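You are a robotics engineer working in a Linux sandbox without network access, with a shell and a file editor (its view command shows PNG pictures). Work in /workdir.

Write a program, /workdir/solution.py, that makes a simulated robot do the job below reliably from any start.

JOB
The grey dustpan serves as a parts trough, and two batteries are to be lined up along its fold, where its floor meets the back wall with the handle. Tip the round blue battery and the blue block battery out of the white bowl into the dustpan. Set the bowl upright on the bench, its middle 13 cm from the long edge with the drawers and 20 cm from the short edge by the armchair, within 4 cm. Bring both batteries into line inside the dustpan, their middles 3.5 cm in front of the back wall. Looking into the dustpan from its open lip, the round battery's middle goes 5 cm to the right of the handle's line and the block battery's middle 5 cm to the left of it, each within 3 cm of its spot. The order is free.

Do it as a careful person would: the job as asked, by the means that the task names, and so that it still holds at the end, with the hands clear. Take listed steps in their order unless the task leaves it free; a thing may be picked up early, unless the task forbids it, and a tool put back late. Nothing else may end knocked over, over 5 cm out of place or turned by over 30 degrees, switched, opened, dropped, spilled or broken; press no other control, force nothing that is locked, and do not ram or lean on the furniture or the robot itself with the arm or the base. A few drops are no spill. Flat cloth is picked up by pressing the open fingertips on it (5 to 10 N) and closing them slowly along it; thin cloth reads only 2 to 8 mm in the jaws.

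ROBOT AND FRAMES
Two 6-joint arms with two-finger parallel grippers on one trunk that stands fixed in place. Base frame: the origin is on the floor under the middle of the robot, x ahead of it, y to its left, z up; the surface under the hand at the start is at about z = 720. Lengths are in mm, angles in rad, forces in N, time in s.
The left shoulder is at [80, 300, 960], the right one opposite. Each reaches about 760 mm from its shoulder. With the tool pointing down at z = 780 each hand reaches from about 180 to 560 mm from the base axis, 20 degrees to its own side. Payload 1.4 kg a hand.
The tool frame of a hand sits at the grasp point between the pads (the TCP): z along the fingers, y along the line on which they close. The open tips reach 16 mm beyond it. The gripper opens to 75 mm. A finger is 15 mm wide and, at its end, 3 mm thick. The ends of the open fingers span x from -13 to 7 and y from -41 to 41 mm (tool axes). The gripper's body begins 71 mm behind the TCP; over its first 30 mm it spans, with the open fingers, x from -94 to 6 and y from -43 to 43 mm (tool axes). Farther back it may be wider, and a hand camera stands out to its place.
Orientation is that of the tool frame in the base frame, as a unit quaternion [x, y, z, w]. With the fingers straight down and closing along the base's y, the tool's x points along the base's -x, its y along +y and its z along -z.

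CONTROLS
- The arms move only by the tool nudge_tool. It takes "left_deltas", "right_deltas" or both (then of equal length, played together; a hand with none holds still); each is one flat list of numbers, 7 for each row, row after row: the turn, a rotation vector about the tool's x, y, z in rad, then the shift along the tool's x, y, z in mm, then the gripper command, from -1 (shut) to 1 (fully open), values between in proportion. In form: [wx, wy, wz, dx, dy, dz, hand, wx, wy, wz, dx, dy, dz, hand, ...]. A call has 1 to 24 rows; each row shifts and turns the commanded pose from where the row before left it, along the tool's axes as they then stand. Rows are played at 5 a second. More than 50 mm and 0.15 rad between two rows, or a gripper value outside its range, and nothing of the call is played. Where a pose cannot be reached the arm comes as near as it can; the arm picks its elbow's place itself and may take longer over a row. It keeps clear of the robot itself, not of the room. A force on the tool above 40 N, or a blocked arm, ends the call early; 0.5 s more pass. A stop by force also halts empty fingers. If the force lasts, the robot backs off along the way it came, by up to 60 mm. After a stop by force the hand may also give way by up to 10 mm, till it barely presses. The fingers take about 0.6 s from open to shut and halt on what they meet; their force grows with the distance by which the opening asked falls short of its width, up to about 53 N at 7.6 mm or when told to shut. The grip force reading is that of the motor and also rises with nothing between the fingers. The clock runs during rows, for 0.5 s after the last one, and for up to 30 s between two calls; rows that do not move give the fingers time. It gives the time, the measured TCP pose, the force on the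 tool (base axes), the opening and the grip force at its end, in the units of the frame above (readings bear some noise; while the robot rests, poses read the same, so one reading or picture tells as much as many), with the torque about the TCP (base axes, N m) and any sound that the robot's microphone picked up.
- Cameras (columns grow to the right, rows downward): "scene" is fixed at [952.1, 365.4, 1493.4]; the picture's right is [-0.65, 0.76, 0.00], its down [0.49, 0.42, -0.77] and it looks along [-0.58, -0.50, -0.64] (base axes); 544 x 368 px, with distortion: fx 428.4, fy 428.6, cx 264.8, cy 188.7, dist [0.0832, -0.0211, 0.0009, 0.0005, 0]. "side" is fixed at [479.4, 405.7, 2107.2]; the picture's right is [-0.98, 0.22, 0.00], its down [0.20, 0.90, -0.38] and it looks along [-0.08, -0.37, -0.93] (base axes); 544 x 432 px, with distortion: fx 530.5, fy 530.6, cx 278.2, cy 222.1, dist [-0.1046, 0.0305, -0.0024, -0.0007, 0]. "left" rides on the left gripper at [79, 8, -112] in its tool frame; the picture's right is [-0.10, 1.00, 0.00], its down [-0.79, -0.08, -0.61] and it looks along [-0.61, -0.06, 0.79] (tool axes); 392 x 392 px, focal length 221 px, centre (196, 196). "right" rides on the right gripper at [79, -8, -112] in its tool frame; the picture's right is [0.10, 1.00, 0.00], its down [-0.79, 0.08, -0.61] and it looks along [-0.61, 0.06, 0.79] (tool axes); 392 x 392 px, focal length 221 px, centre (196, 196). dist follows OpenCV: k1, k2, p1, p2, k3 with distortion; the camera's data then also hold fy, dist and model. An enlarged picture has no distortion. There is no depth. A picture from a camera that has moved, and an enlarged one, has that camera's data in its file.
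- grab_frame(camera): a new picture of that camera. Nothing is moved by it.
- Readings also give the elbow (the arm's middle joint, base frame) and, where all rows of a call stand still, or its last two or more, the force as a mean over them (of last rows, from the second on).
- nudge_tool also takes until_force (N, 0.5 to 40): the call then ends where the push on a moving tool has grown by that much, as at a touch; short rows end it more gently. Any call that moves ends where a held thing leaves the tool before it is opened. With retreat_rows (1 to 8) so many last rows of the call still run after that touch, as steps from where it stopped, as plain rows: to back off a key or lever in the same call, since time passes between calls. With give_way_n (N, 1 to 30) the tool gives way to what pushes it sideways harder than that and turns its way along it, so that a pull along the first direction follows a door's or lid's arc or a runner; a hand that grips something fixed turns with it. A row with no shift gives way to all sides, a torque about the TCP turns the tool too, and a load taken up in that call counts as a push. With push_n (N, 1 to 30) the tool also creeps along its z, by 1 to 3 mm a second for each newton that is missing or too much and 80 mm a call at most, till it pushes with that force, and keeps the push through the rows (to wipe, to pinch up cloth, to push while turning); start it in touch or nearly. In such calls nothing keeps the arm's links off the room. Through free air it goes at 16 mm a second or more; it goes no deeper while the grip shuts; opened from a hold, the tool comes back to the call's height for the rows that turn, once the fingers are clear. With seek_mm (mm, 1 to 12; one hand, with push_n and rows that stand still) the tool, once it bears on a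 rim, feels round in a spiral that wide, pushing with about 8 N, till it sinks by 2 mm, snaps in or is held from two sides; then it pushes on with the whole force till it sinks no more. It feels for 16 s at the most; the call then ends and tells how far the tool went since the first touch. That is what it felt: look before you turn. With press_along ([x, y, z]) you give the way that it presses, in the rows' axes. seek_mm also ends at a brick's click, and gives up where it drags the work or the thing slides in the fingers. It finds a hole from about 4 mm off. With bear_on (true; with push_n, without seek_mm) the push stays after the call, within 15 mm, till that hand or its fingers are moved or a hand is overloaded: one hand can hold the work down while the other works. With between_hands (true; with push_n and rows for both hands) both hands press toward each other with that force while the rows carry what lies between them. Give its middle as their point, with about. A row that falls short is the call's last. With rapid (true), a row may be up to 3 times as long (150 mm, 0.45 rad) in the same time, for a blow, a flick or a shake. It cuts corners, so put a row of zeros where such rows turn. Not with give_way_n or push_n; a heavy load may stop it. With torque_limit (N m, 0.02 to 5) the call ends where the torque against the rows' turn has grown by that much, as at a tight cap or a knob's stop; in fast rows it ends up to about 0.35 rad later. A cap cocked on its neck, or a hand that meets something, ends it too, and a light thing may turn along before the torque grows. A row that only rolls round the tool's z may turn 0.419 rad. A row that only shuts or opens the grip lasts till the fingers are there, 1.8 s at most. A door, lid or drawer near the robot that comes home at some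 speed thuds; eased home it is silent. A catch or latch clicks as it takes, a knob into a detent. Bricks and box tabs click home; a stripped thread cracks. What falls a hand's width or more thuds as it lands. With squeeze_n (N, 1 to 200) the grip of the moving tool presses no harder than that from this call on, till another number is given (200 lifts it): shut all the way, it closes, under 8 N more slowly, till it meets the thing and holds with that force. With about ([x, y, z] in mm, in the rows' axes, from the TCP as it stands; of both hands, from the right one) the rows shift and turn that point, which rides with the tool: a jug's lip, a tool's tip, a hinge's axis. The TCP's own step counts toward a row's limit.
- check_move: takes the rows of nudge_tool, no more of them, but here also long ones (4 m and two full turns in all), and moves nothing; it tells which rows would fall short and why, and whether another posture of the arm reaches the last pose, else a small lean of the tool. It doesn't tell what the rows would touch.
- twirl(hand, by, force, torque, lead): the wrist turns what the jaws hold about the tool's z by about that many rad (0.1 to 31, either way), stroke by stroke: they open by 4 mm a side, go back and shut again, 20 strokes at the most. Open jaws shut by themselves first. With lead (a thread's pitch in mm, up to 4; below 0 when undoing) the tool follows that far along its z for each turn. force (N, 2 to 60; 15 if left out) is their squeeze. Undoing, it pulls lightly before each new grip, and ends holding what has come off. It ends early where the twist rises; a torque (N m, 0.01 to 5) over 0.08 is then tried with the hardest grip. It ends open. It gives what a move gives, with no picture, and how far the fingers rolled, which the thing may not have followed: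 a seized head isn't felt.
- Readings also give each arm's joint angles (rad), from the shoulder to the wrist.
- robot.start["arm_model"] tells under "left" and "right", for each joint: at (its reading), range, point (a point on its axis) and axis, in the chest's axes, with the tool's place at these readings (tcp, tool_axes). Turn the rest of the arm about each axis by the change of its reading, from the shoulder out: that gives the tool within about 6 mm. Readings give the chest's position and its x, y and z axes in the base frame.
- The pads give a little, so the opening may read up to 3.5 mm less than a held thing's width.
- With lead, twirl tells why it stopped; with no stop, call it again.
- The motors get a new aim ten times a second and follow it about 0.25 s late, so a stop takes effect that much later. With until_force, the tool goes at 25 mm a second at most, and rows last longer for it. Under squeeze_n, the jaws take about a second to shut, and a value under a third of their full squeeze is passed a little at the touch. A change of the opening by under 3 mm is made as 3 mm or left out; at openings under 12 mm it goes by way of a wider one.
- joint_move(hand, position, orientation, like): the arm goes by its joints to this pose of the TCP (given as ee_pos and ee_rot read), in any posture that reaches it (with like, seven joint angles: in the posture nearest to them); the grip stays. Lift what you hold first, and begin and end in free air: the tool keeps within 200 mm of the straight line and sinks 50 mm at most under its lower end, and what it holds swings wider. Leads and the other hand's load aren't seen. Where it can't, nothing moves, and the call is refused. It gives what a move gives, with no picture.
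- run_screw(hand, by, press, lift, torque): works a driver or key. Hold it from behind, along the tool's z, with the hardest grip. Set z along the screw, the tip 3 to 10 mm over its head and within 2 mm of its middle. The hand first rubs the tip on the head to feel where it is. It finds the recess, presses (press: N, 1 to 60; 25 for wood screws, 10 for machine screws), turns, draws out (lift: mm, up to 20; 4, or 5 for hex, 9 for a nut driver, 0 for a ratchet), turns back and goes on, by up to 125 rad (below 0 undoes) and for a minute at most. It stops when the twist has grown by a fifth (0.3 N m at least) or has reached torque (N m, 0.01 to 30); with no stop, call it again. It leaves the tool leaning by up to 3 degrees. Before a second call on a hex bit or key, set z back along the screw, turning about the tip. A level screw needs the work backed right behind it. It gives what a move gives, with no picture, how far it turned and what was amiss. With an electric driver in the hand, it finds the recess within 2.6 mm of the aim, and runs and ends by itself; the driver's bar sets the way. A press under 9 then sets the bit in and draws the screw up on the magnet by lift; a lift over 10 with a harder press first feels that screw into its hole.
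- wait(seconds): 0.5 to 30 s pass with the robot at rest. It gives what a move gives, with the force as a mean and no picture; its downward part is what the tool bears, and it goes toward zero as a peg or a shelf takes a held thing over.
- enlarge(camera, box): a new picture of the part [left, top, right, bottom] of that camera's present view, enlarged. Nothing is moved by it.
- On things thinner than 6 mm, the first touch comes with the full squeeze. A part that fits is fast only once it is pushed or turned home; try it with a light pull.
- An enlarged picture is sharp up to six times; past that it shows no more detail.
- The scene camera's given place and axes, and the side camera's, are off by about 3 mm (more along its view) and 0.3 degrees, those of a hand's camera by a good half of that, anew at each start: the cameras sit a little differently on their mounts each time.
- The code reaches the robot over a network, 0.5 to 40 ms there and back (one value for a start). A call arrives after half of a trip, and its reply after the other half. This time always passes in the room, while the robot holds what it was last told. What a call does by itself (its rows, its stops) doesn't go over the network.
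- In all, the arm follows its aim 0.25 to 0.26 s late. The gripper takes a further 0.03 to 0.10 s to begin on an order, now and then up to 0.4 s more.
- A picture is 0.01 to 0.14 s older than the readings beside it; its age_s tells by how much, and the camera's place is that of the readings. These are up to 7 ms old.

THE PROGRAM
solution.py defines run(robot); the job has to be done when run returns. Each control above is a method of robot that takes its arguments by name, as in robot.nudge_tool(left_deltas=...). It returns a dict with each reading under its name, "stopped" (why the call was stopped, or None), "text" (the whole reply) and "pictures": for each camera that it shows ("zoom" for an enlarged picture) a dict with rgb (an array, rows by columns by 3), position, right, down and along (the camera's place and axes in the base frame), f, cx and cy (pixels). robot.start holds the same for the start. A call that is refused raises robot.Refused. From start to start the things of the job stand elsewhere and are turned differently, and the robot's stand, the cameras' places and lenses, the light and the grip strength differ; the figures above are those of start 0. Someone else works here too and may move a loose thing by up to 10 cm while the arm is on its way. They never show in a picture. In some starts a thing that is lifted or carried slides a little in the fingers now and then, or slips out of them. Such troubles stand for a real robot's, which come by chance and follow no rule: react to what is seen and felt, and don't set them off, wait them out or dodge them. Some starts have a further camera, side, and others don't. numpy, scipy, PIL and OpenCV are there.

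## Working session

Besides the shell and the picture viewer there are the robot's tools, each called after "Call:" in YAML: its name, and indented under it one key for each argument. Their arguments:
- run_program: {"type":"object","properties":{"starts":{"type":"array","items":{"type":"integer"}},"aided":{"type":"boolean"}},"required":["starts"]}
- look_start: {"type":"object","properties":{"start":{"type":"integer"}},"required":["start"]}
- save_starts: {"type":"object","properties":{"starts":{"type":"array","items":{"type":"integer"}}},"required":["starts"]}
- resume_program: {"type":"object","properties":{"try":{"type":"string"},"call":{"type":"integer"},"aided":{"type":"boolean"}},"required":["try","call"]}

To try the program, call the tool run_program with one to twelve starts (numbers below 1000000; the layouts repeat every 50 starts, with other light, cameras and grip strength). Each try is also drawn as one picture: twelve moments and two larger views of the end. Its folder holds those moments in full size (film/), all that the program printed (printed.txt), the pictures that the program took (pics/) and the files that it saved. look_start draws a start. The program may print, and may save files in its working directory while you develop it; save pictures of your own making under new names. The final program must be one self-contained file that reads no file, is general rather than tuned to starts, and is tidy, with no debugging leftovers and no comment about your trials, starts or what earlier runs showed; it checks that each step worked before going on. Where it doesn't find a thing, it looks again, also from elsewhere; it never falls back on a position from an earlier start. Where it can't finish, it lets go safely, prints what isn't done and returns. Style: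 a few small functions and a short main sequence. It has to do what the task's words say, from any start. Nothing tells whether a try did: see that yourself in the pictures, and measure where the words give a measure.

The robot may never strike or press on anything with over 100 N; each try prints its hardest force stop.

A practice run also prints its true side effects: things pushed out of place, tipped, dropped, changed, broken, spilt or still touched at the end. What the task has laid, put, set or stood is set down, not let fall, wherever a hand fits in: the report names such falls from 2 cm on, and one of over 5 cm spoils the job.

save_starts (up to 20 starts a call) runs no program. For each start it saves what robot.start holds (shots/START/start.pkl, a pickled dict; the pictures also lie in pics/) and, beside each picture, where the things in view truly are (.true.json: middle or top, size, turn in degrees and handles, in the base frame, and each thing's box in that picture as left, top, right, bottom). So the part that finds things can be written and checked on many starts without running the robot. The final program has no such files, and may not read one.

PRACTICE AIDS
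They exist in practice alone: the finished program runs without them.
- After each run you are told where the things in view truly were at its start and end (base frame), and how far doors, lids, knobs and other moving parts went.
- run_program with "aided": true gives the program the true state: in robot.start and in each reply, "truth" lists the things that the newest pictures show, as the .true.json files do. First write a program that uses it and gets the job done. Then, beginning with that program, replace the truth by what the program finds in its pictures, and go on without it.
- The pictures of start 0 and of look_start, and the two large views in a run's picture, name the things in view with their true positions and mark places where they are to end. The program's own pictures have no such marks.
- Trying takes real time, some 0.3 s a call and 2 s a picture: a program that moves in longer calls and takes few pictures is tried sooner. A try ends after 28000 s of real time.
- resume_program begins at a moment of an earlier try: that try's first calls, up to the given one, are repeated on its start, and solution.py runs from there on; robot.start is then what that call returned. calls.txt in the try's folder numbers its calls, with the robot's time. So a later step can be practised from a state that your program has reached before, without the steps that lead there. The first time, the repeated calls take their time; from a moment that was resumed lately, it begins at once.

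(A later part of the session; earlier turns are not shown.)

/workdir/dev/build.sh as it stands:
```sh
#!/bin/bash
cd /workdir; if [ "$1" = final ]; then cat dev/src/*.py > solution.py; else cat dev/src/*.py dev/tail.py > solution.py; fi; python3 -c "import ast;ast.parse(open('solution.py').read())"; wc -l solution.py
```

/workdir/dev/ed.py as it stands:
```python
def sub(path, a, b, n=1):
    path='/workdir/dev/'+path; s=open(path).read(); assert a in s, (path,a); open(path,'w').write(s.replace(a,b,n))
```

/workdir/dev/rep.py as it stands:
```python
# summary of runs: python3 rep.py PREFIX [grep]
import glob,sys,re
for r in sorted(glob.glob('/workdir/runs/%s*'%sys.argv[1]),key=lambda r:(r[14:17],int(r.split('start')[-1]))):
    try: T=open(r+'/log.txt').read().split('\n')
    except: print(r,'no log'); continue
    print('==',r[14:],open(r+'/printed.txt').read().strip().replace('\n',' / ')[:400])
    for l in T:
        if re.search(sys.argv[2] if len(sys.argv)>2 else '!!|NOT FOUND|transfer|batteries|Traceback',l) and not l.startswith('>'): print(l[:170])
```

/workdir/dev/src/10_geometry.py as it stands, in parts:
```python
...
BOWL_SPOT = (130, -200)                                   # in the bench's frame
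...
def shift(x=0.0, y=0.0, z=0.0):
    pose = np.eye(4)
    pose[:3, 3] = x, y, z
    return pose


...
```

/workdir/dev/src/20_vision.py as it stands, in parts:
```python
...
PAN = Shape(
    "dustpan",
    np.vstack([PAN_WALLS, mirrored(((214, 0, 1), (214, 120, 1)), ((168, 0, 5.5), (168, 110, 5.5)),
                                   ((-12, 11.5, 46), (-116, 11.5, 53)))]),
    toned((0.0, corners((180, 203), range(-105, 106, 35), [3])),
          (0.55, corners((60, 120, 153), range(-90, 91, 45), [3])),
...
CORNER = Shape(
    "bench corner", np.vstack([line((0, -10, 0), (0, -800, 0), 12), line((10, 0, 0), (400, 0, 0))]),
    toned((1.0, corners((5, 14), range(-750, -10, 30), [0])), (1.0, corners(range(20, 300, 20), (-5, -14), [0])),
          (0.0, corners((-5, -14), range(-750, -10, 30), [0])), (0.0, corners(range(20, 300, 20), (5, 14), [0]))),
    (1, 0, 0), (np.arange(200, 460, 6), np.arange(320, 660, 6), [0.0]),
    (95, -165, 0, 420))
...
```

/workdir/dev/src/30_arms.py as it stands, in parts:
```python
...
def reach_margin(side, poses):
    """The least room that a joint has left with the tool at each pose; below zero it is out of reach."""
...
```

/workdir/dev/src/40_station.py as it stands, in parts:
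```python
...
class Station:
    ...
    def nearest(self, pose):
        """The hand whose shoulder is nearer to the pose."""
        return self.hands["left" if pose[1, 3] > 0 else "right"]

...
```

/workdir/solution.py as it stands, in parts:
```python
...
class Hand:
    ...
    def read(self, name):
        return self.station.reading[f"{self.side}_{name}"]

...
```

Call:
run_program:
  starts: [300,302,306,310,313,316,319,321,322,330,333,335]
  aided: true

```text
start 300: the program ran to its end; ended at 317 s after 236 calls; force stops 0; side effects: none; picture: runs/038_start300/film.png
truly, at the start (base frame, mm): bowl middle [449.0, 84.0, 751.0], turned -97.0 degrees; dustpan middle [460.0, -258.0, 752.0], turned 90.0 degrees; aa battery middle [469.0, 81.0, 732.0], turned -97.0 degrees; dustpan top [460.0, -220.0, 725.0], turned 90.0 degrees; block battery middle [434.0, 86.0, 749.0], turned -97.0 degrees
truly, at the end (base frame, mm): bowl middle [447.0, 290.0, 751.0], turned -78.0 degrees; dustpan middle [460.0, -258.0, 752.0], turned 90.0 degrees; aa battery middle [410.0, -269.0, 731.0], turned -178.0 degrees; dustpan top [460.0, -220.0, 725.0], turned 90.0 degrees; block battery middle [507.0, -267.0, 732.0], turned -88.0 degrees; speaker panel middle [642.0, -340.0, 732.0], turned -102.0 degrees; middle bench drawer middle [498.0, -295.0, 586.0], slid to 0.0 (shut 0.0, open 330.0)
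truly, parts that move: middle bench drawer slides from 0 (shut) to 330 (open) mm: 0 at the start, 0 to 0 on the way, 0 at the end; left bench drawer slides from 0 (shut) to 330 (open) mm: 0 at the start, 0 to 0 on the way, 0 at the end
put_bowl_away: the bowl is no longer where it was
Done.

start 302: the program ran to its end; ended at 284 s after 198 calls; force stops 0; side effects: none; picture: runs/038_start302/film.png
truly, at the start (base frame, mm): bowl middle [423.0, 91.0, 751.0], turned 7.0 degrees; dustpan middle [460.0, -258.0, 752.0], turned 90.0 degrees; aa battery middle [421.0, 111.0, 732.0], turned 7.0 degrees; dustpan top [460.0, -220.0, 725.0], turned 90.0 degrees; block battery middle [425.0, 76.0, 749.0], turned 7.0 degrees
truly, at the end (base frame, mm): bowl middle [444.0, 294.0, 751.0], turned -18.0 degrees; dustpan middle [462.0, -260.0, 752.0], turned 90.0 degrees; aa battery middle [409.0, -263.0, 730.0], turned -180.0 degrees; dustpan top [462.0, -222.0, 725.0], turned 90.0 degrees; block battery middle [513.0, -274.0, 737.0], turned -90.0 degrees; speaker panel middle [642.0, -340.0, 732.0], turned -102.0 degrees; middle bench drawer middle [498.0, -295.0, 586.0], slid to 0.0 (shut 0.0, open 330.0)
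truly, parts that move: middle bench drawer slides from 0 (shut) to 330 (open) mm: 0 at the start, 0 to 0 on the way, 0 at the end; left bench drawer slides from 0 (shut) to 330 (open) mm: 0 at the start, 0 to 0 on the way, 0 at the end
Done.

start 306: the program ran to its end; ended at 295 s after 228 calls; force stops 0; side effects: none; picture: runs/038_start306/film.png
truly, at the start (base frame, mm): bowl middle [457.0, 113.0, 751.0], turned -174.0 degrees; dustpan middle [460.0, -258.0, 752.0], turned 90.0 degrees; aa battery middle [459.0, 93.0, 732.0], turned -174.0 degrees; dustpan top [460.0, -220.0, 725.0], turned 90.0 degrees; block battery middle [456.0, 128.0, 749.0], turned -174.0 degrees; speaker panel middle [642.0, -340.0, 732.0], turned -102.0 degrees; middle bench drawer middle [498.0, -295.0, 586.0], slid to 0.0 (shut 0.0, open 330.0); left bench drawer middle [498.0, 168.0, 586.0], slid to 0.0 (shut 0.0, open 330.0); speaker cabinet middle [715.0, -158.0, 760.0], turned -122.0 degrees; jar lid middle [786.0, -248.0, 786.0], turned -90.0 degrees; jar middle [786.0, -248.0, 754.0], turned -90.0 degrees; towel middle [703.0, -41.0, 730.0], its own corners [[802.0, 46.0, 724.0], [819.0, -102.0, 723.0], [607.0, -127.0, 723.0], [583.0, -28.0, 724.0]], 43% lying open; speaker housing middle [778.0, 155.0, 733.0], turned -150.0 degrees; nail brush middle [390.0, -720.0, 737.0], turned -105.0 degrees
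truly, at the end (base frame, mm): bowl middle [455.0, 280.0, 751.0], turned -174.0 degrees; dustpan middle [459.0, -258.0, 752.0], turned 90.0 degrees; aa battery middle [407.0, -266.0, 730.0], turned -180.0 degrees; dustpan top [460.0, -220.0, 725.0], turned 90.0 degrees; block battery middle [504.0, -267.0, 732.0], turned -91.0 degrees; speaker panel middle [642.0, -340.0, 732.0], turned -102.0 degrees; middle bench drawer middle [498.0, -295.0, 586.0], slid to 0.0 (shut 0.0, open 330.0)
truly, parts that move: middle bench drawer slides from 0 (shut) to 330 (open) mm: 0 at the start, 0 to 0 on the way, 0 at the end; left bench drawer slides from 0 (shut) to 330 (open) mm: 0 at the start, 0 to 0 on the way, 0 at the end
Done.

start 310: the program ran to its end; ended at 355 s after 266 calls; force stops 0; side effects: none; picture: runs/038_start310/film.png
truly, at the start (base frame, mm): bowl middle [459.0, 116.0, 751.0], turned 103.0 degrees; dustpan middle [460.0, -258.0, 752.0], turned 90.0 degrees; aa battery middle [439.0, 112.0, 732.0], turned 103.0 degrees; dustpan top [460.0, -220.0, 725.0], turned 90.0 degrees; block battery middle [474.0, 119.0, 749.0], turned 103.0 degrees; left bench drawer middle [498.0, 168.0, 586.0], slid to 0.0 (shut 0.0, open 330.0); speaker housing middle [778.0, 155.0, 733.0], turned -150.0 degrees
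truly, at the end (base frame, mm): bowl middle [455.0, 279.0, 751.0], turned 105.0 degrees; dustpan middle [460.0, -258.0, 752.0], turned 90.0 degrees; aa battery middle [408.0, -264.0, 730.0], turned 0.0 degrees; dustpan top [460.0, -220.0, 725.0], turned 90.0 degrees; block battery middle [510.0, -268.0, 732.0], turned 90.0 degrees; speaker panel middle [642.0, -340.0, 732.0], turned -102.0 degrees; middle bench drawer middle [498.0, -295.0, 586.0], slid to 0.0 (shut 0.0, open 330.0)
truly, parts that move: left bench drawer slides from 0 (shut) to 330 (open) mm: 0 at the start, 0 to 0 on the way, 0 at the end; middle bench drawer slides from 0 (shut) to 330 (open) mm: 0 at the start, 0 to 0 on the way, 0 at the end
Done.

start 313: the program ran to its end; ended at 456 s after 347 calls; force stops 0; side effects: none; picture: runs/038_start313/film.png
truly, at the start (base frame, mm): bowl middle [402.0, 80.0, 751.0], turned -96.0 degrees; dustpan middle [460.0, -258.0, 752.0], turned 90.0 degrees; aa battery middle [422.0, 77.0, 732.0], turned -96.0 degrees; dustpan top [460.0, -220.0, 725.0], turned 90.0 degrees; block battery middle [387.0, 82.0, 749.0], turned -96.0 degrees; left bench drawer middle [498.0, 168.0, 586.0], slid to 0.0 (shut 0.0, open 330.0); speaker housing middle [778.0, 155.0, 733.0], turned -150.0 degrees
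truly, at the end (base frame, mm): bowl middle [450.0, 285.0, 751.0], turned -138.0 degrees; dustpan middle [474.0, -254.0, 752.0], turned 92.0 degrees; aa battery middle [429.0, -270.0, 730.0], turned -177.0 degrees; dustpan top [473.0, -216.0, 725.0], turned 92.0 degrees; block battery middle [520.0, -254.0, 737.0], turned -88.0 degrees; speaker panel middle [642.0, -340.0, 732.0], turned -102.0 degrees; middle bench drawer middle [498.0, -295.0, 586.0], slid to 0.0 (shut 0.0, open 330.0)
truly, parts that move: left bench drawer slides from 0 (shut) to 330 (open) mm: 0 at the start, 0 to 0 on the way, 0 at the end; middle bench drawer slides from 0 (shut) to 330 (open) mm: 0 at the start, 0 to 0 on the way, 0 at the end
Done.

start 316: the program ran to its end; ended at 301 s after 220 calls; force stops 0; side effects: none; picture: runs/038_start316/film.png
truly, at the start (base frame, mm): bowl middle [470.0, 108.0, 751.0], turned -106.0 degrees; dustpan middle [510.0, -208.0, 752.0], turned 90.0 degrees; aa battery middle [489.0, 102.0, 732.0], turned -106.0 degrees; dustpan top [510.0, -170.0, 725.0], turned 90.0 degrees; block battery middle [456.0, 112.0, 749.0], turned -106.0 degrees; speaker panel middle [692.0, -290.0, 732.0], turned -102.0 degrees; middle bench drawer middle [548.0, -245.0, 586.0], slid to 0.0 (shut 0.0, open 330.0); nail brush middle [440.0, -670.0, 737.0], turned -105.0 degrees; sponge middle [550.0, -680.0, 736.0]; speaker cabinet middle [765.0, -108.0, 760.0], turned -122.0 degrees
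truly, at the end (base frame, mm): bowl middle [501.0, 334.0, 751.0], turned -76.0 degrees; dustpan middle [511.0, -210.0, 752.0], turned 90.0 degrees; aa battery middle [458.0, -223.0, 731.0], turned -179.0 degrees; dustpan top [511.0, -172.0, 725.0], turned 90.0 degrees; block battery middle [556.0, -217.0, 732.0], turned -90.0 degrees
truly, parts that move: middle bench drawer slides from 0 (shut) to 330 (open) mm: 0 at the start, 0 to 0 on the way, 0 at the end; left bench drawer slides from 0 (shut) to 330 (open) mm: 0 at the start, 0 to 0 on the way, 0 at the end
tip_batteries: the right arm does not reach
Done.

start 319: the program ran to its end; ended at 348 s after 255 calls; force stops 0; side effects: none; picture: runs/038_start319/film.png
truly, at the start (base frame, mm): bowl middle [452.0, 118.0, 751.0], turned 78.0 degrees; dustpan middle [460.0, -258.0, 752.0], turned 90.0 degrees; aa battery middle [432.0, 122.0, 732.0], turned 78.0 degrees; dustpan top [460.0, -220.0, 725.0], turned 90.0 degrees; block battery middle [467.0, 115.0, 749.0], turned 78.0 degrees
truly, at the end (base frame, mm): bowl middle [450.0, 295.0, 751.0], turned 75.0 degrees; dustpan middle [460.0, -258.0, 752.0], turned 90.0 degrees; aa battery middle [410.0, -266.0, 730.0], turned -180.0 degrees; dustpan top [460.0, -220.0, 725.0], turned 90.0 degrees; block battery middle [506.0, -265.0, 737.0], turned -90.0 degrees; speaker panel middle [642.0, -340.0, 732.0], turned -102.0 degrees; middle bench drawer middle [498.0, -295.0, 586.0], slid to 0.0 (shut 0.0, open 330.0); left bench drawer middle [498.0, 168.0, 586.0], slid to 0.0 (shut 0.0, open 330.0)
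truly, parts that move: middle bench drawer slides from 0 (shut) to 330 (open) mm: 0 at the start, 0 to 0 on the way, 0 at the end; left bench drawer slides from 0 (shut) to 330 (open) mm: 0 at the start, 0 to 0 on the way, 0 at the end
put_bowl_away: the bowl is no longer where it was
Done.

start 321: the program ran to its end; ended at 364 s after 267 calls; force stops 0; side effects: none; picture: runs/038_start321/film.png
truly, at the start (base frame, mm): bowl middle [464.0, 110.0, 751.0], turned 0.0 degrees; dustpan middle [460.0, -258.0, 752.0], turned 90.0 degrees; aa battery middle [464.0, 130.0, 732.0], turned 0.0 degrees; dustpan top [460.0, -220.0, 725.0], turned 90.0 degrees; block battery middle [464.0, 95.0, 749.0], turned 0.0 degrees
truly, at the end (base frame, mm): bowl middle [460.0, 282.0, 751.0], turned 7.0 degrees; dustpan middle [460.0, -258.0, 752.0], turned 90.0 degrees; aa battery middle [405.0, -267.0, 731.0], turned 0.0 degrees; dustpan top [460.0, -221.0, 725.0], turned 90.0 degrees; block battery middle [508.0, -265.0, 732.0], turned -90.0 degrees; speaker panel middle [642.0, -340.0, 732.0], turned -102.0 degrees; middle bench drawer middle [498.0, -295.0, 586.0], slid to 0.0 (shut 0.0, open 330.0)
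truly, parts that move: middle bench drawer slides from 0 (shut) to 330 (open) mm: 0 at the start, 0 to 0 on the way, 0 at the end; left bench drawer slides from 0 (shut) to 330 (open) mm: 0 at the start, 0 to 0 on the way, 0 at the end
Done.

start 322: the program ran to its end; ended at 361 s after 269 calls; force stops 0; side effects: none; picture: runs/038_start322/film.png
truly, at the start (base frame, mm): bowl middle [422.0, 42.0, 751.0], turned 84.0 degrees; dustpan middle [460.0, -308.0, 752.0], turned 90.0 degrees; aa battery middle [402.0, 44.0, 732.0], turned 84.0 degrees; dustpan top [460.0, -270.0, 725.0], turned 90.0 degrees; block battery middle [437.0, 40.0, 749.0], turned 84.0 degrees
truly, at the end (base frame, mm): bowl middle [448.0, 231.0, 751.0], turned 76.0 degrees; dustpan middle [460.0, -309.0, 752.0], turned 90.0 degrees; aa battery middle [409.0, -316.0, 731.0], turned 1.0 degrees; dustpan top [460.0, -271.0, 725.0], turned 90.0 degrees; block battery middle [506.0, -316.0, 732.0], turned -90.0 degrees; speaker panel middle [642.0, -390.0, 732.0], turned -102.0 degrees; middle bench drawer middle [498.0, -345.0, 586.0], slid to 0.0 (shut 0.0, open 330.0)
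truly, parts that move: middle bench drawer slides from 0 (shut) to 330 (open) mm: 0 at the start, 0 to 0 on the way, 0 at the end; left bench drawer slides from 0 (shut) to 330 (open) mm: 0 at the start, 0 to 0 on the way, 0 at the end
Done.

start 330: the program ran to its end; ended at 431 s after 354 calls; force stops 0; side effects: none; picture: runs/038_start330/film.png
truly, at the start (base frame, mm): bowl middle [463.0, 75.0, 751.0], turned 169.0 degrees; dustpan middle [460.0, -308.0, 752.0], turned 90.0 degrees; aa battery middle [459.0, 55.0, 732.0], turned 169.0 degrees; dustpan top [460.0, -270.0, 725.0], turned 90.0 degrees; block battery middle [466.0, 90.0, 749.0], turned 169.0 degrees
truly, at the end (base frame, mm): bowl middle [438.0, 232.0, 751.0], turned 153.0 degrees; dustpan middle [460.0, -314.0, 752.0], turned 91.0 degrees; aa battery middle [412.0, -326.0, 731.0], turned 2.0 degrees; dustpan top [459.0, -276.0, 725.0], turned 91.0 degrees; block battery middle [509.0, -321.0, 732.0], turned -89.0 degrees; speaker panel middle [642.0, -390.0, 732.0], turned -102.0 degrees; middle bench drawer middle [498.0, -345.0, 586.0], slid to 0.0 (shut 0.0, open 330.0)
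truly, parts that move: middle bench drawer slides from 0 (shut) to 330 (open) mm: 0 at the start, 0 to 0 on the way, 0 at the end; left bench drawer slides from 0 (shut) to 330 (open) mm: 0 at the start, 0 to 0 on the way, 0 at the end
Done.

start 333: the program ran to its end; ended at 251 s after 183 calls; force stops 0; side effects: none; picture: runs/038_start333/film.png
truly, at the start (base frame, mm): bowl middle [448.0, 132.0, 751.0], turned -14.0 degrees; dustpan middle [427.0, -159.0, 752.0], turned -88.0 degrees; aa battery middle [453.0, 151.0, 732.0], turned -14.0 degrees; dustpan top [428.0, -197.0, 725.0], turned -88.0 degrees; block battery middle [444.0, 117.0, 749.0], turned -14.0 degrees; speaker panel middle [642.0, -340.0, 732.0], turned -102.0 degrees; middle bench drawer middle [498.0, -295.0, 586.0], slid to 0.0 (shut 0.0, open 330.0); speaker cabinet middle [715.0, -158.0, 760.0], turned -122.0 degrees; jar lid middle [786.0, -248.0, 786.0], turned -90.0 degrees; jar middle [786.0, -248.0, 754.0], turned -90.0 degrees; towel middle [703.0, -41.0, 730.0], its own corners [[802.0, 46.0, 724.0], [819.0, -102.0, 723.0], [607.0, -127.0, 723.0], [583.0, -28.0, 724.0]], 43% lying open
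truly, at the end (base frame, mm): bowl middle [454.0, 287.0, 751.0], turned 13.0 degrees; dustpan middle [427.0, -159.0, 752.0], turned -88.0 degrees; aa battery middle [475.0, -151.0, 730.0], turned 2.0 degrees; dustpan top [428.0, -197.0, 725.0], turned -88.0 degrees; block battery middle [379.0, -148.0, 732.0], turned -89.0 degrees; speaker panel middle [642.0, -340.0, 732.0], turned -102.0 degrees; middle bench drawer middle [498.0, -295.0, 586.0], slid to 0.0 (shut 0.0, open 330.0)
truly, parts that move: middle bench drawer slides from 0 (shut) to 330 (open) mm: 0 at the start, 0 to 0 on the way, 0 at the end; left bench drawer slides from 0 (shut) to 330 (open) mm: 0 at the start, 0 to 0 on the way, 0 at the end
Done.

start 335: the program ran to its end; ended at 307 s after 230 calls; force stops 0; side effects: none; picture: runs/038_start335/film.png
truly, at the start (base frame, mm): bowl middle [457.0, 74.0, 751.0], turned 9.0 degrees; dustpan middle [510.0, -258.0, 752.0], turned 90.0 degrees; aa battery middle [454.0, 94.0, 732.0], turned 9.0 degrees; dustpan top [510.0, -220.0, 725.0], turned 90.0 degrees; block battery middle [459.0, 59.0, 749.0], turned 9.0 degrees
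truly, at the end (base frame, mm): bowl middle [505.0, 281.0, 751.0], turned -9.0 degrees; dustpan middle [509.0, -258.0, 752.0], turned 90.0 degrees; aa battery middle [458.0, -265.0, 730.0], turned 180.0 degrees; dustpan top [509.0, -221.0, 725.0], turned 90.0 degrees; block battery middle [561.0, -269.0, 732.0], turned -90.0 degrees
truly, parts that move: middle bench drawer slides from 0 (shut) to 330 (open) mm: 0 at the start, 0 to 0 on the way, 0 at the end; left bench drawer slides from 0 (shut) to 330 (open) mm: 0 at the start, 0 to 0 on the way, 0 at the end
Done.
```

```bash
cd /workdir/dev; python rep.py 038 '!!|NOT FOUND|Traceback' | cut -c1-150 | uniq -c; echo; python rep.py 038_start313 'transfer|batteries|look.*dus' | grep -v "look.*\[" | cut -c1-140 | tail -32; grep -B8 -m1 '!!' ../runs/038_start316/log.txt | cut -c1-150
```

```text
      1 == 038_start300 put_bowl_away: the bowl is no longer where it was / Done.
      1 == 038_start302 Done.
      1 == 038_start306 Done.
      1 == 038_start310 Done.
      1 == 038_start313 Done.
      1 == 038_start316 tip_batteries: the right arm does not reach / Done.
      1   !! set_opening the right arm does not reach
      1 == 038_start319 put_bowl_away: the bowl is no longer where it was / Done.
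      1 == 038_start321 Done.
      1 == 038_start322 Done.
      1 == 038_start330 Done.
      1    spot dustpan NOT FOUND
      1 == 038_start333 Done.
      1 == 038_start335 Done.

#18 look left  t=-1 bow(450,285,751|-138,0) dus(460,-258,752|90,0) aa (559,-275,730|-124,149) blo(453,-210,737|-90,90)
#19 look right  t=-1 bow(450,285,751|-138,0) dus(460,-258,752|90,0) aa (559,-275,730|-124,149) blo(453,-210,737|-90,90)
   batteries block 26 (92,3|-81) s=841 round 14 (27,-101|-33) s=529 true aa[ 26 -99  10] bl[91  7 17]
   transfer block w 48 o 68 room 7.0 merit 18.0 lean 0.00 -> (35,-50|-90) n 7 h 11
#21 look right  t=-1 bow(450,285,751|-138,0) dus(460,-258,752|90,0) aa (559,-275,730|-124,149) blo(453,-210,737|-90,90)
#23 look right  t=-1 bow(450,285,751|-138,0) dus(460,-258,752|90,0) aa (559,-275,730|-124,149) blo(507,-261,737|-90,90)
   batteries block 26 (41,-51|-89) s=838 round 14 (26,-101|-33) s=520 true aa[ 26 -99  10] bl[ 40 -47  17]
   transfer block w 48 o 68 room 7.0 merit -10.8 lean 0.00 -> (90,50|-90) n 7 h 11
#25 look right  t=-1 bow(450,285,751|-138,0) dus(460,-258,752|90,0) aa (559,-275,730|-124,149) blo(507,-261,737|-90,90)
#27 look right  t=-1 bow(450,285,751|-138,0) dus(460,-258,752|90,0) aa (559,-275,730|-124,148) blo(410,-220,737|-90,90)
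   batteries block 26 (81,48|-89) s=862 round 14 (26,-101|-32) s=528 true aa[ 26 -99  10] bl[81 50 17]
   transfer block w 48 o 68 room 7.0 merit 18.0 lean 0.00 -> (35,-50|-90) n 8 h 11
#29 look right  t=-1 bow(450,285,751|-138,0) dus(460,-258,752|90,0) aa (559,-275,730|-124,148) blo(410,-220,737|-90,90)
#31 look right  t=-1 bow(450,285,751|-138,0) dus(460,-258,752|90,0) aa (560,-275,730|-124,148) blo(505,-259,737|-90,90)
   batteries block 26 (43,-49|-89) s=830 round 14 (26,-101|-33) s=527 true aa[  26 -100   10] bl[ 42 -45  17]
   transfer round w 0 o 7 room 4.0 merit -10.3 lean 0.55 -> (80,-114|-12) n 1 DRAG
#33 look right  t=-1 bow(450,285,751|-138,0) dus(460,-258,752|90,0) aa (560,-275,730|-124,148) blo(505,-259,737|-90,90)
#35 look right  t=-1 bow(450,285,751|-138,0) dus(470,-250,752|93,0) aa (574,-225,731|-103,164) blo(515,-249,737|-87,90)
   batteries block 26 (43,-51|-89) s=723 round 14 (65,-107|-16) s=560 true aa[  63 -105   11] bl[ 42 -45  17]
   transfer round w 0 o 7 room 4.0 merit -3.7 lean 0.25 -> (120,-103|4) n 1 DRAG
#37 look right  t=-1 bow(450,285,751|-138,0) dus(470,-250,752|93,0) aa (574,-225,731|-103,164) blo(515,-249,737|-87,90)
#39 look right  t=-1 bow(450,285,751|-138,0) dus(470,-250,752|93,0) aa (577,-189,731|-90,171) blo(516,-249,737|-87,90)
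   batteries block 26 (43,-51|-88) s=764 round 14 (100,-112|-3) s=582 true aa[  99 -110   11] bl[ 42 -46  17]
   transfer round w 0 o 7 room 4.0 merit -6.5 lean 0.40 -> (45,-109|-3) n 1 DRAG
#41 look right  t=-1 bow(450,285,751|-138,0) dus(470,-250,752|93,0) aa (577,-189,731|-90,171) blo(516,-249,737|-87,90)
#43 look right  t=-1 bow(450,285,751|-138,0) dus(474,-254,752|92,0) aa (573,-245,731|-89,86) blo(520,-253,737|-88,90)
   batteries block 26 (41,-51|-89) s=748 round 14 (49,-101|-2) s=479 true aa[ 49 -99  11] bl[ 43 -46  17]
   transfer round w 14 o 25 room 0.3 merit 28.1 lean 0.30 -> (35,50|-90) n 20 h 13
#45 look right  t=-1 bow(450,285,751|-138,0) dus(474,-254,752|92,0) aa (573,-245,731|-89,86) blo(520,-253,737|-88,90)
#47 look right  t=-1 bow(450,285,751|-138,0) dus(474,-254,752|92,0) aa (429,-270,730|-177,90) blo(520,-254,737|-88,90)
   batteries block 26 (42,-51|-89) s=740 round 14 (29,41|-89) s=427 true aa[29 46 10] bl[ 42 -46  17]
#49 look left  t=-1 bow(450,285,751|-138,0) dus(474,-254,752|92,0) aa (429,-270,730|-177,90) blo(520,-254,737|-88,90)
      r t=93.4 [429.  77. 763.] err [2. 2. 2.] [ 0. -0. -0.] lag [1. 1. 5.] F [-1. -0.  2.] w 2.4 m 1.26
      r t=94.4 [429.  77. 763.] err [2. 2. 2.] [ 0. -0. -0.] lag [3. 3. 7.] F [ 0. -0.  2.] w 2.4 m 1.26
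      r t=95.3 [429.  77. 761.] err [2. 2. 2.] [ 0. -0. -0.] lag [5. 5. 9.] F [1. 0. 2.] w 2.4 m 1.26
      r t=96.2 [429.  78. 760.] err [3. 1. 2.] [ 0. -1.  0.] lag [ 8.  7. 10.] F [2. 2. 2.] w 2.4 m 1.25
      r t=97.2 [430.  77. 759.] err [2. 1. 2.] [ 0. -1. -0.] lag [10.  8. 12.] F [-1. -1.  3.] w 2.4 m 1.25
      r t=98.1 [430.  77. 758.] err [2. 1. 3.] [ 0. -0. -0.] lag [12.  9. 15.] F [1. 3. 1.] w 2.4 m 1.25
      r t=99.0 [432.  79. 765.] err [-1.  1. -5.] [-0. -0.  0.] lag [12. 10. 10.] F [4. 3. 1.] w 2.4 m 1.25
   touched [4. 3. 2.]
  !! set_opening the right arm does not reach
```

```bash
cd /workdir/dev; awk '/^> set_bowl_down/{c++} c==1' ../runs/038_start316/log.txt | head -32 | cut -c1-140; ls ../runs/038_start316; grep -n -i "reach" ../runs/038_start316/calls.txt | head -5 | cut -c1-400
```

```text
> set_bowl_down
      r t=71.6 [ 522. -155.  916.] err [ -3.  -1. -12.] [-0.  2. -0.] lag [ -0.   1. -13.] F [ 0.  1. -4.] w 2.4 m 0.37
      r t=72.9 [ 522. -155.  916.] err [-1.  0. -4.] [-0.  1. -0.] lag [ -1.   1. -17.] F [ 0. -0. -4.] w 2.4 m 0.37
      r t=74.9 [519. -99. 920.] err [-1. -2. -0.] [0. 0. 0.] lag [ -2.  -1. -17.] F [ 0.  0. -3.] w 2.4 m 0.45
      r t=76.8 [509. -63. 917.] err [-1. -0.  0.] [-0.  0.  0.] lag [ -3.  -1. -17.] F [-0.  1. -4.] w 2.4 m 0.50
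      r t=78.7 [494. -29. 902.] err [-1. -3.  0.] [-0. -0. -0.] lag [ -4.  -3. -17.] F [-1.  0. -4.] w 2.4 m 0.61
      r t=80.7 [477.   3. 876.] err [2. 0. 8.] [ 0. -1. -0.] lag [-3. -3. -8.] F [ 0.  0. -2.] w 2.4 m 0.77
      r t=82.6 [460.  31. 845.] err [-0.  0.  5.] [-0. -0.  0.] lag [-3. -3. -4.] F [-2. -1. -1.] w 2.4 m 0.95
      r t=84.5 [444.  54. 815.] err [-2. -1.  2.] [ 0.  0. -0.] lag [-5. -3. -1.] F [ 0. -0.  0.] w 2.4 m 1.14
      r t=86.5 [431.  71. 790.] err [-0.  0. -2.] [0. 0. 0.] lag [-5. -3. -4.] F [-0.  0.  1.] w 2.4 m 1.23
      r t=87.6 [427.  76. 781.] err [-0.  1.  0.] [-0.  0. -0.] lag [-5. -2. -3.] F [0. 0. 1.] w 2.4 m 1.23
   carried
      r t=88.5 [427.  76. 780.] err [-0. -1. -1.] [-0. -0.  0.] lag [-6. -3. -4.] F [-3. -4.  1.] w 2.4 m 1.25
      r t=89.7 [427.  76. 768.] err [ 1. -1.  1.] [-0. -0.  0.] lag [-5. -4. -3.] F [-0. -1.  0.] w 2.4 m 1.25
      r t=90.6 [428.  75. 766.] err [1. 1. 2.] [ 0. -0.  0.] lag [-4. -3. -2.] F [0. 1. 0.] w 2.4 m 1.26
      r t=91.6 [428.  76. 765.] err [1. 1. 2.] [ 0. -0.  0.] lag [-3. -2.  0.] F [-2. -1.  2.] w 2.4 m 1.26
      r t=92.5 [428.  76. 764.] err [2. 2. 2.] [ 0. -0.  0.] lag [-1. -0.  3.] F [-0. -0.  2.] w 2.4 m 1.26
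      r t=93.4 [429.  77. 763.] err [2. 2. 2.] [ 0. -0. -0.] lag [1. 1. 5.] F [-1. -0.  2.] w 2.4 m 1.26
      r t=94.4 [429.  77. 763.] err [2. 2. 2.] [ 0. -0. -0.] lag [3. 3. 7.] F [ 0. -0.  2.] w 2.4 m 1.26
      r t=95.3 [429.  77. 761.] err [2. 2. 2.] [ 0. -0. -0.] lag [5. 5. 9.] F [1. 0. 2.] w 2.4 m 1.26
      r t=96.2 [429.  78. 760.] err [3. 1. 2.] [ 0. -1.  0.] lag [ 8.  7. 10.] F [2. 2. 2.] w 2.4 m 1.25
      r t=97.2 [430.  77. 759.] err [2. 1. 2.] [ 0. -1. -0.] lag [10.  8. 12.] F [-1. -1.  3.] w 2.4 m 1.25
      r t=98.1 [430.  77. 758.] err [2. 1. 3.] [ 0. -0. -0.] lag [12.  9. 15.] F [1. 3. 1.] w 2.4 m 1.25
      r t=99.0 [432.  79. 765.] err [-1.  1. -5.] [-0. -0.  0.] lag [12. 10. 10.] F [4. 3. 1.] w 2.4 m 1.25
   touched [4. 3. 2.]
  !! set_opening the right arm does not reach
      r t=102.5 [411.  50. 809.] err [-12.  -7. -16.] [-0.  0. -0.] lag [-12.  -7. -16.] F [ 2.  3. -2.] w 40.3 m 1.06
      r t=103.9 [411.  50. 809.] err [-4. -3. -4.] [-1.  1. -0.] lag [-16. -10. -19.] F [-2. -1. -3.] w 40.3 m 1.12
> tip_batteries
      r t=108.2 [ 300. -300.  970.] err [3. 1. 4.] [1. 0. 1.] lag [-12.  -9. -15.] F [ 4. -1. -1.] w 40.3 m 0.22
#11 look scene  t=-1 bow(502,71,751|-102,0) dus(510,-208,752|90,0) aa (454,-237,730|171,110) blo(513,-155,733|174,90)
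   spot bowl [507.  77.] 0.0 err [5. 6.] [0.92 0.89 5.9 ]
calls.txt
film
film.png
log.pkl
log.txt
pics
printed.txt
solution.py
```

```bash
cd /workdir/dev; ./build.sh final; cd ..; awk 'length>120{print FILENAME": "FNR}' solution.py; python -m pyflakes solution.py 2>/dev/null; python - <<'E'
import re,collections
s=open('/workdir/solution.py').read()
names=set(re.findall(r'^\s*def (\w+)',s,re.M))|set(re.findall(r'^([A-Z_a-z]+) =',s,re.M))
print([n for n in names if len(re.findall(r'\b'+n+r'\b',s))<2])
E
sed -n '/^def lookout/,/^# -* obstacles/p' solution.py | grep -v '^$' | sed -n '1,30p;52,100p'; sed -n '/^def skirting/,/^def tipped/p;/^def pouring_route/,/^def carrying_route/p;/^def survey/,/^def accomplish/p' solution.py | grep -v '^$'
```

```text
1190 solution.py
[]
def lookout(side, target, distance):
    """A pose from which the hand's camera looks down the target's z axis, clear of the fingers."""
    above = DOWN @ shift(0.24 * distance - 79, 0, 112 - 0.97 * distance)
    options = [leaned(side, target @ turn("z", yaw) @ above, target[:3, 3]) for yaw in (0, np.pi)]
    return max(options, key=lambda pose: min(reach_margin(side, pose), 0.1))
class Station:
    """The robot, its last reading, the poses at which it last saw things and the grips that it has tried."""
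    def __init__(self, robot):
        self.robot, self.reading, self.known, self.tried = robot, robot.start, {}, []
        self.hands = {side: Hand(self, side) for side in SHOULDERS}
        self.fixed_cameras = [camera for camera in robot.start["pictures"] if camera not in self.hands]
    def nearest(self, pose):
        """The hand whose shoulder is nearer to the pose."""
        return self.hands["left" if pose[1, 3] > 0 else "right"]
    def park(self, but=None):
        for hand in self.hands.values():
            if hand is not but:
                hand.park()
    def aim(self, hand, target, distance):
        """Bring the hand's camera over the target, once the other hand is out of its way."""
        self.park(but=hand)
        hand.travel(lookout(hand.side, target, distance))
    def look(self, camera, box=None):
        """A new view, enlarged if a box is given, in which the robot's own body is left out."""
        reply = self.robot.enlarge(camera=camera, box=box) if box else self.robot.grab_frame(camera=camera)
        picture, hand = reply["pictures"]["zoom" if box else camera], self.hands.get(camera)
        view = View(picture, hand.read_pose, doubt=(7, 0.04)) if hand else View(picture)
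        if hand:
            view.set_mount(hand.pose)
        for body in self.hands["left"].bodies() + self.hands["right"].bodies() + [lattice(*TRUNK[1:], 12)]:
            self.hands[camera].correct(found.mount)
        return view
    def vantages(self, shape):
        """Places to look from: round the robot for the bench's corner, along the bench for the things on it."""
        if shape is CORNER:
            return [on_bench((0, 0, yaw)) @ shift(400, 300) for yaw in (0, 0.8, -0.4, 0.2, -0.8)]
        return [self.known["bench corner"] @ shift(130, y) for y in np.quantile(shape.area[1], (0.5, 0.2, 0.8))]
    def seek(self, shape, by_hand=False):
        """Search the whole bench for the shape, with the fixed cameras and then from one place after another."""
        if not by_hand and shape is not CORNER:
            self.park()
            if any(self.spot(shape, camera, anywhere=True) for camera in self.fixed_cameras):
                return
        for vantage in self.vantages(shape):
            hand = self.nearest(vantage)
            self.aim(hand, vantage, 420)
            if self.spot(shape, hand.side, anywhere=True):
                return
        raise Trouble(f"the {shape.name} is nowhere to be seen")
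    def inspect(self, shape, hand):
        """Bring the hand's camera over the thing and return the view in which it was found."""
        if hand.grip < 1:
            hand.set_opening(75)
        lost = False
        for attempt in range(4):
            if lost:
                self.seek(shape, by_hand=attempt == 2)
            aimed, (x, y, z, distance) = self.known[shape.name], shape.focus
            self.aim(hand, aimed @ shift(x, y, z), distance + 25 * attempt)
            view = self.spot(shape, hand.side)
            lost = not view
            if view and apart(aimed, self.known[shape.name]) < 40:
                return view
        raise Trouble(f"the {shape.name} cannot be made out from above")
# ---------------------------------------------------------------- obstacles
def skirting(bowl, inward):
    """The bowl's pose, moved inward over the bench until it is well beside the trunk."""
    while clearance(np.array([[*bowl[:2, 3], BENCH + 100]]), [TRUNK]) < 110:
        bowl = shift(*5 * inward) @ bowl
    return bowl
def best_route(station, hand, options, heap=17):
    """Of the options, each a grip and the bowl's stops, the one that leaves the arm the most room, or None.
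    It passes over a heap of that height on the dustpan's floor.
    """
    pan, bench, routes = station.known["dustpan"], station.known["bench corner"], []
    boxes = pan_boxes(pan) + [(pan, (0, -120, 0), (165, 120, heap))]
    armchair = (station.known["bench corner"], (-100, -30, 0), (1000, 500, 1000))
    for grip, stops in options:
        upright = [stop for stop in (stops[0], stops[-1]) if stop[2, 2] > 0.99]
        ends = np.array([backed_off(stop, grip, distance) for stop in upright for distance in (0, 70)])
        if reach_margin(hand.side, np.vstack([ends, stops @ grip])).min() < 0.1:
            continue
        if clearance(np.vstack([transform(end, hand_points(40)) for end in ends]), boxes + [armchair]) < 8:
            continue
        way = [stops[0], *(skirting(pose, bench[:3, 0]) for pose in through(stops)[1:-1]), stops[-1]]
        poses = raised(way, BOWL_POINTS, boxes, room=16, beside=16)
        path = np.vstack([ends, poses @ grip])
        rooms = [min(clearance(transform(pose, hand_points(40)), [TRUNK]) / 200, 0.35) for pose in path]
        margins, depth = np.minimum(reach_margin(hand.side, path), rooms), (np.linalg.inv(bench) @ ends)[:, 0, 3].mean()
        if margins.min() > 0.1:
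            routes.append(Route(grip, stops[0], poses, margins.min() + margins.mean() - depth / 3000))
    return max(routes, key=lambda route: route.merit, default=None)
def tipped(pan, tilt, spin, skew):
def pouring_route(station, hand):
    """A route that ends with the bowl tipped out, as straight toward the back wall as the arm can manage.
    It is only a little askew if the other arm could still bring the bowl nearer.
    """
    bowl, pan = station.known["bowl"], station.known["dustpan"]
    at_hand = station.nearest(bowl) is hand or apart(bowl, handover_place(station)) < 30
    for skews in ({-skew, skew} for skew in np.arange(0, 1.8 if at_hand else 0.5, 0.35)):
        options = [(grip, [bowl @ spin, tipped(pan, 25, late * way, skew),
                           tipped(pan, 60, -0.17 * way, skew), tipped(pan, 100, -0.17 * way, skew)])
                   for (way, grip), spin, late, skew in product(RIM_GRIPS.items(), SPINS, (-0.17, 0.3, 0.8), skews)]
        route = best_route(station, hand, options, heap=PAN_FLOOR)
        if route:
            return route
    return None
def carrying_route(station, hand, place):
def survey(station):
    for shape in (CORNER, BOWL, PAN):
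        station.seek(shape)
    return True
def tip_batteries(station):
    station.seek(BOWL)
    hand = station.nearest(station.known["dustpan"])
    station.inspect(PAN, hand)
    if not holds_battery(station, hand):
        return True
    route = pouring_route(station, hand)
    if route:
        pour(station, hand, route)
    else:
        move_bowl(station, handover_place(station))
    return False
def put_bowl_away(station):
    """The bowl and the bench's corner are best measured in one picture, where the camera's own error drops out."""
    hand = station.nearest(station.known["bench corner"] @ shift(*BOWL_SPOT))
    seen = find(station.inspect(CORNER, hand), BOWL, station.known["bowl"])
    if seen and seen.matched > 0.75:
        station.known["bowl"] = shift(*seen.pose[:3, 3])
    else:
        station.inspect(BOWL, hand)
    spot = station.known["bench corner"] @ shift(*BOWL_SPOT)
    if apart(spot, station.known["bowl"]) < 16:
        return True
    move_bowl(station, spot if carrier(station, spot) else handover_place(station))
    return False
def line_up(station):
    hand = station.nearest(station.known["dustpan"])
    batteries, pan = locate_batteries(station, hand), station.known["dustpan"]
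    if all(in_line(pan, battery) for battery in batteries.values()):
        return True
    move_battery(station, hand, *best_move(hand, pan, batteries, station.tried))
    return False
def withdraw(station):
    station.park()
    return True
def accomplish(station, step, rounds):
```

```bash
cd /workdir/dev; python - <<'E'
from ed import sub
S,B,M='src/40_station.py','src/50_bowl.py','src/90_main.py'
sub(S,'''    def park(self, but=None):''','''    def hand_for(self, shape):
        return self.nearest(self.known[shape.name] @ shift(*shape.focus[:3]))

    def park(self, but=None):''')
sub(M,'station.nearest(station.known["dustpan"])','station.hand_for(PAN)',2)
sub(M,'station.nearest(station.known["bench corner"] @ shift(*BOWL_SPOT))','station.hand_for(CORNER)')
sub(B,'armchair = (station.known["bench corner"], (-100','armchair = (bench, (-100')
sub(B,'''        margins, depth = np.minimum(reach_margin(hand.side, path), rooms), (np.linalg.inv(bench) @ ends)[:, 0, 3].mean()
        if margins.min() > 0.1:
''','''        margins = np.minimum(reach_margin(hand.side, path), rooms)
        if margins.min() > 0.1:
            depth = (np.linalg.inv(bench) @ ends)[:, 0, 3].mean()   # other things stand farther in
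''')
E
cat t11.py
```

```text
# offline: planner on random battery placings
from lib import *
import time,types
rng=np.random.default_rng(int(sys.argv[1])); hand=types.SimpleNamespace(side='right'); N=int(sys.argv[2]); t0=time.time(); n=0; nd=0
for k in range(N):
    s=rng.integers(40); pan=on_bench(true_places(truth(s))['dustpan']); mode=k%3
    while True:
        B={}
        for name in RESTS:
            size=RESTS[name][rng.integers(2) if name=='block' else 0]; wide=name=='round' and mode==0
            B[name]=Battery(name,size,pan@shift(rng.uniform(7,110 if mode!=1 else 50),rng.uniform(-112,112) if wide else rng.normal(0,30),PAN_FLOOR)@turn('z',rng.uniform(0,np.pi)),1)
        a,b=B.values(); cl=lambda x,bx:clearance(transform(x.pose,battery_outline(x)),bx)
        w=[cl(x,pan_boxes(pan,30)) for x in(a,b)]; m=min(cl(a,[battery_box(b)]),cl(b,[battery_box(a)]))
        if min(w)>0 and m>0 and [w[0]<2,min(w)<2 and m<4,m<3][mode]: break
    o=['%d,%d|%d'%(*(np.linalg.inv(pan)@x.pose)[:2,3],np.degrees(heading_of(np.linalg.inv(pan)@x.pose))) for x in B.values()]; odd=False
    for step in range(8):
        if all(in_line(pan,x) for x in B.values()): break
        try: t,path=best_move(hand,pan,B,[])
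        except Trouble as e: o.append('NONE'); odd=True; break
        n+=1; B[t.battery.name]=t.battery._replace(pose=t.goal); g=np.linalg.inv(pan)@t.goal; odd|=step>3; nd+=not t.grip.width
        o.append('%s w%d l%.1f>%d,%d %s'%(t.battery.name[0],t.grip.width,np.arccos(-t.grip.pose[2,2]),round(g[0,3]),round(g[1,3]),'h%.0f'%(path[:,2,3].max()-740) if t.grip.width else 'DRAG'))
    if odd: print(s,mode,' | '.join(o),flush=True)
print(n/N,nd/N,(time.time()-t0)/n)
```

```bash
cd /workdir/dev; sed -e "s/side='right'/side='left'/" -e "s/s=rng.integers(40); pan=on_bench(true_places(truth(s))\['dustpan'\])/s=40; pan=on_bench((550,40,np.radians(137)))/" t11.py > t46.py; export OMP_NUM_THREADS=1; (timeout 560 python t46.py 1 45 > o0.txt & timeout 560 python t46.py 2 45 > o1.txt; wait); cat o0.txt o1.txt | cut -c1-220
```

```text
40 1 18,-22|108 | 26,29|52 | b w0 l0.3>73,59 DRAG | b w48 l0.3>90,-50 h11 | r w0 l0.3>36,-74 DRAG | r w14 l0.3>35,50 h12 | b w48 l0.3>35,-50 h11
40 1 19,0|121 | 23,44|91 | r w0 l0.3>63,-34 DRAG | r w14 l0.3>90,50 h11 | b w0 l0.3>44,-7 DRAG | b w18 l0.3>35,-50 h12 | r w50 l0.3>35,50 h11
40 0 17,-44|112 | 29,-14|138 | b w0 l0.3>80,-34 DRAG | b w18 l0.3>90,-50 h11 | r w0 l0.4>54,-86 DRAG | r w14 l0.4>35,50 h13 | b w18 l0.3>35,-50 h12
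40 1 12,16|101 | 43,38|168 | b w26 l0.3>90,-50 h11 | b w48 l0.3>35,-50 h11 | r w0 l0.5>21,71 DRAG | r w0 l0.3>31,17 DRAG | r w14 l0.3>35,50 h12
40 1 11,-47|78 | 28,-13|175 | b w0 l0.3>84,-18 DRAG | b w18 l0.3>90,-50 h11 | r w0 l0.5>40,0 DRAG | r w14 l0.4>35,50 h13 | b w18 l0.3>35,-50 h12
3.022222222222222 0.4666666666666667 1.2830786722547867
40 0 12,-44|103 | 49,18|27 | b w18 l0.3>90,-50 h11 | r w0 l0.5>19,10 DRAG | b w18 l0.3>35,-50 h12 | r w0 l0.4>44,59 DRAG | r w14 l0.4>35,50 h13
40 1 16,-32|94 | 22,17|51 | b w0 l0.3>57,60 DRAG | b w18 l0.3>90,-50 h11 | r w0 l0.4>31,21 DRAG | b w18 l0.3>35,-50 h12 | r w14 l0.4>35,50 h13
40 1 36,-9|56 | 17,24|99 | r w0 l0.3>81,23 DRAG | r w50 l0.0>90,50 h10 | b w0 l0.4>44,-23 DRAG | r w50 l0.3>35,50 h11 | b w26 l0.0>90,-50 h10 | b w48 l0.3>35,-50 h11
2.911111111111111 0.37777777777777777 1.243738121658791
```

```bash
cd /workdir/dev; ./build.sh final; awk 'length>120{print FILENAME": "FNR}' ../solution.py; cat score.py
```

```text
1194 solution.py
# final state by the last logged truth: python3 score.py PREFIX
from lib import *
for r in sorted(glob.glob('/workdir/runs/%s*/log.pkl'%sys.argv[1]),key=lambda r:int(r.split('/')[3].split('start')[1])):
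    r=r.split('/')[3]; s=int(r.split('start')[1]); T={}
    for e in logs(r): T.update(e['truth'])
    t=truth(s%50); c=np.array(t['middle bench drawer']['centre'][:2])-(498,-295)+(320,490) if 'middle bench drawer' in t else true_places(t)['bench corner'][:2]+(0,10)
    P=np.linalg.inv(true_pose(T['dustpan'])); txt=open('/workdir/runs/%s/log.txt'%r).read()
    print(s,'bowl',np.array(T['bowl']['centre'][:2])-c-(130,-200),'aa',(transform(P,T['aa battery']['centre'])[:2]-(35,50)).round(),'bl',(transform(P,T['block battery']['centre'])[:2]-(35,-50)).round(),
      'pan',round(apart(true_pose(T['dustpan']),true_pose(t['dustpan']))),'grips',txt.count('> grip_bowl'),'moves',txt.count('transfer'),'drags',txt.count('DRAG'),'nf',txt.count('NOT FOUND'),'!!',txt.count('!!'))
```

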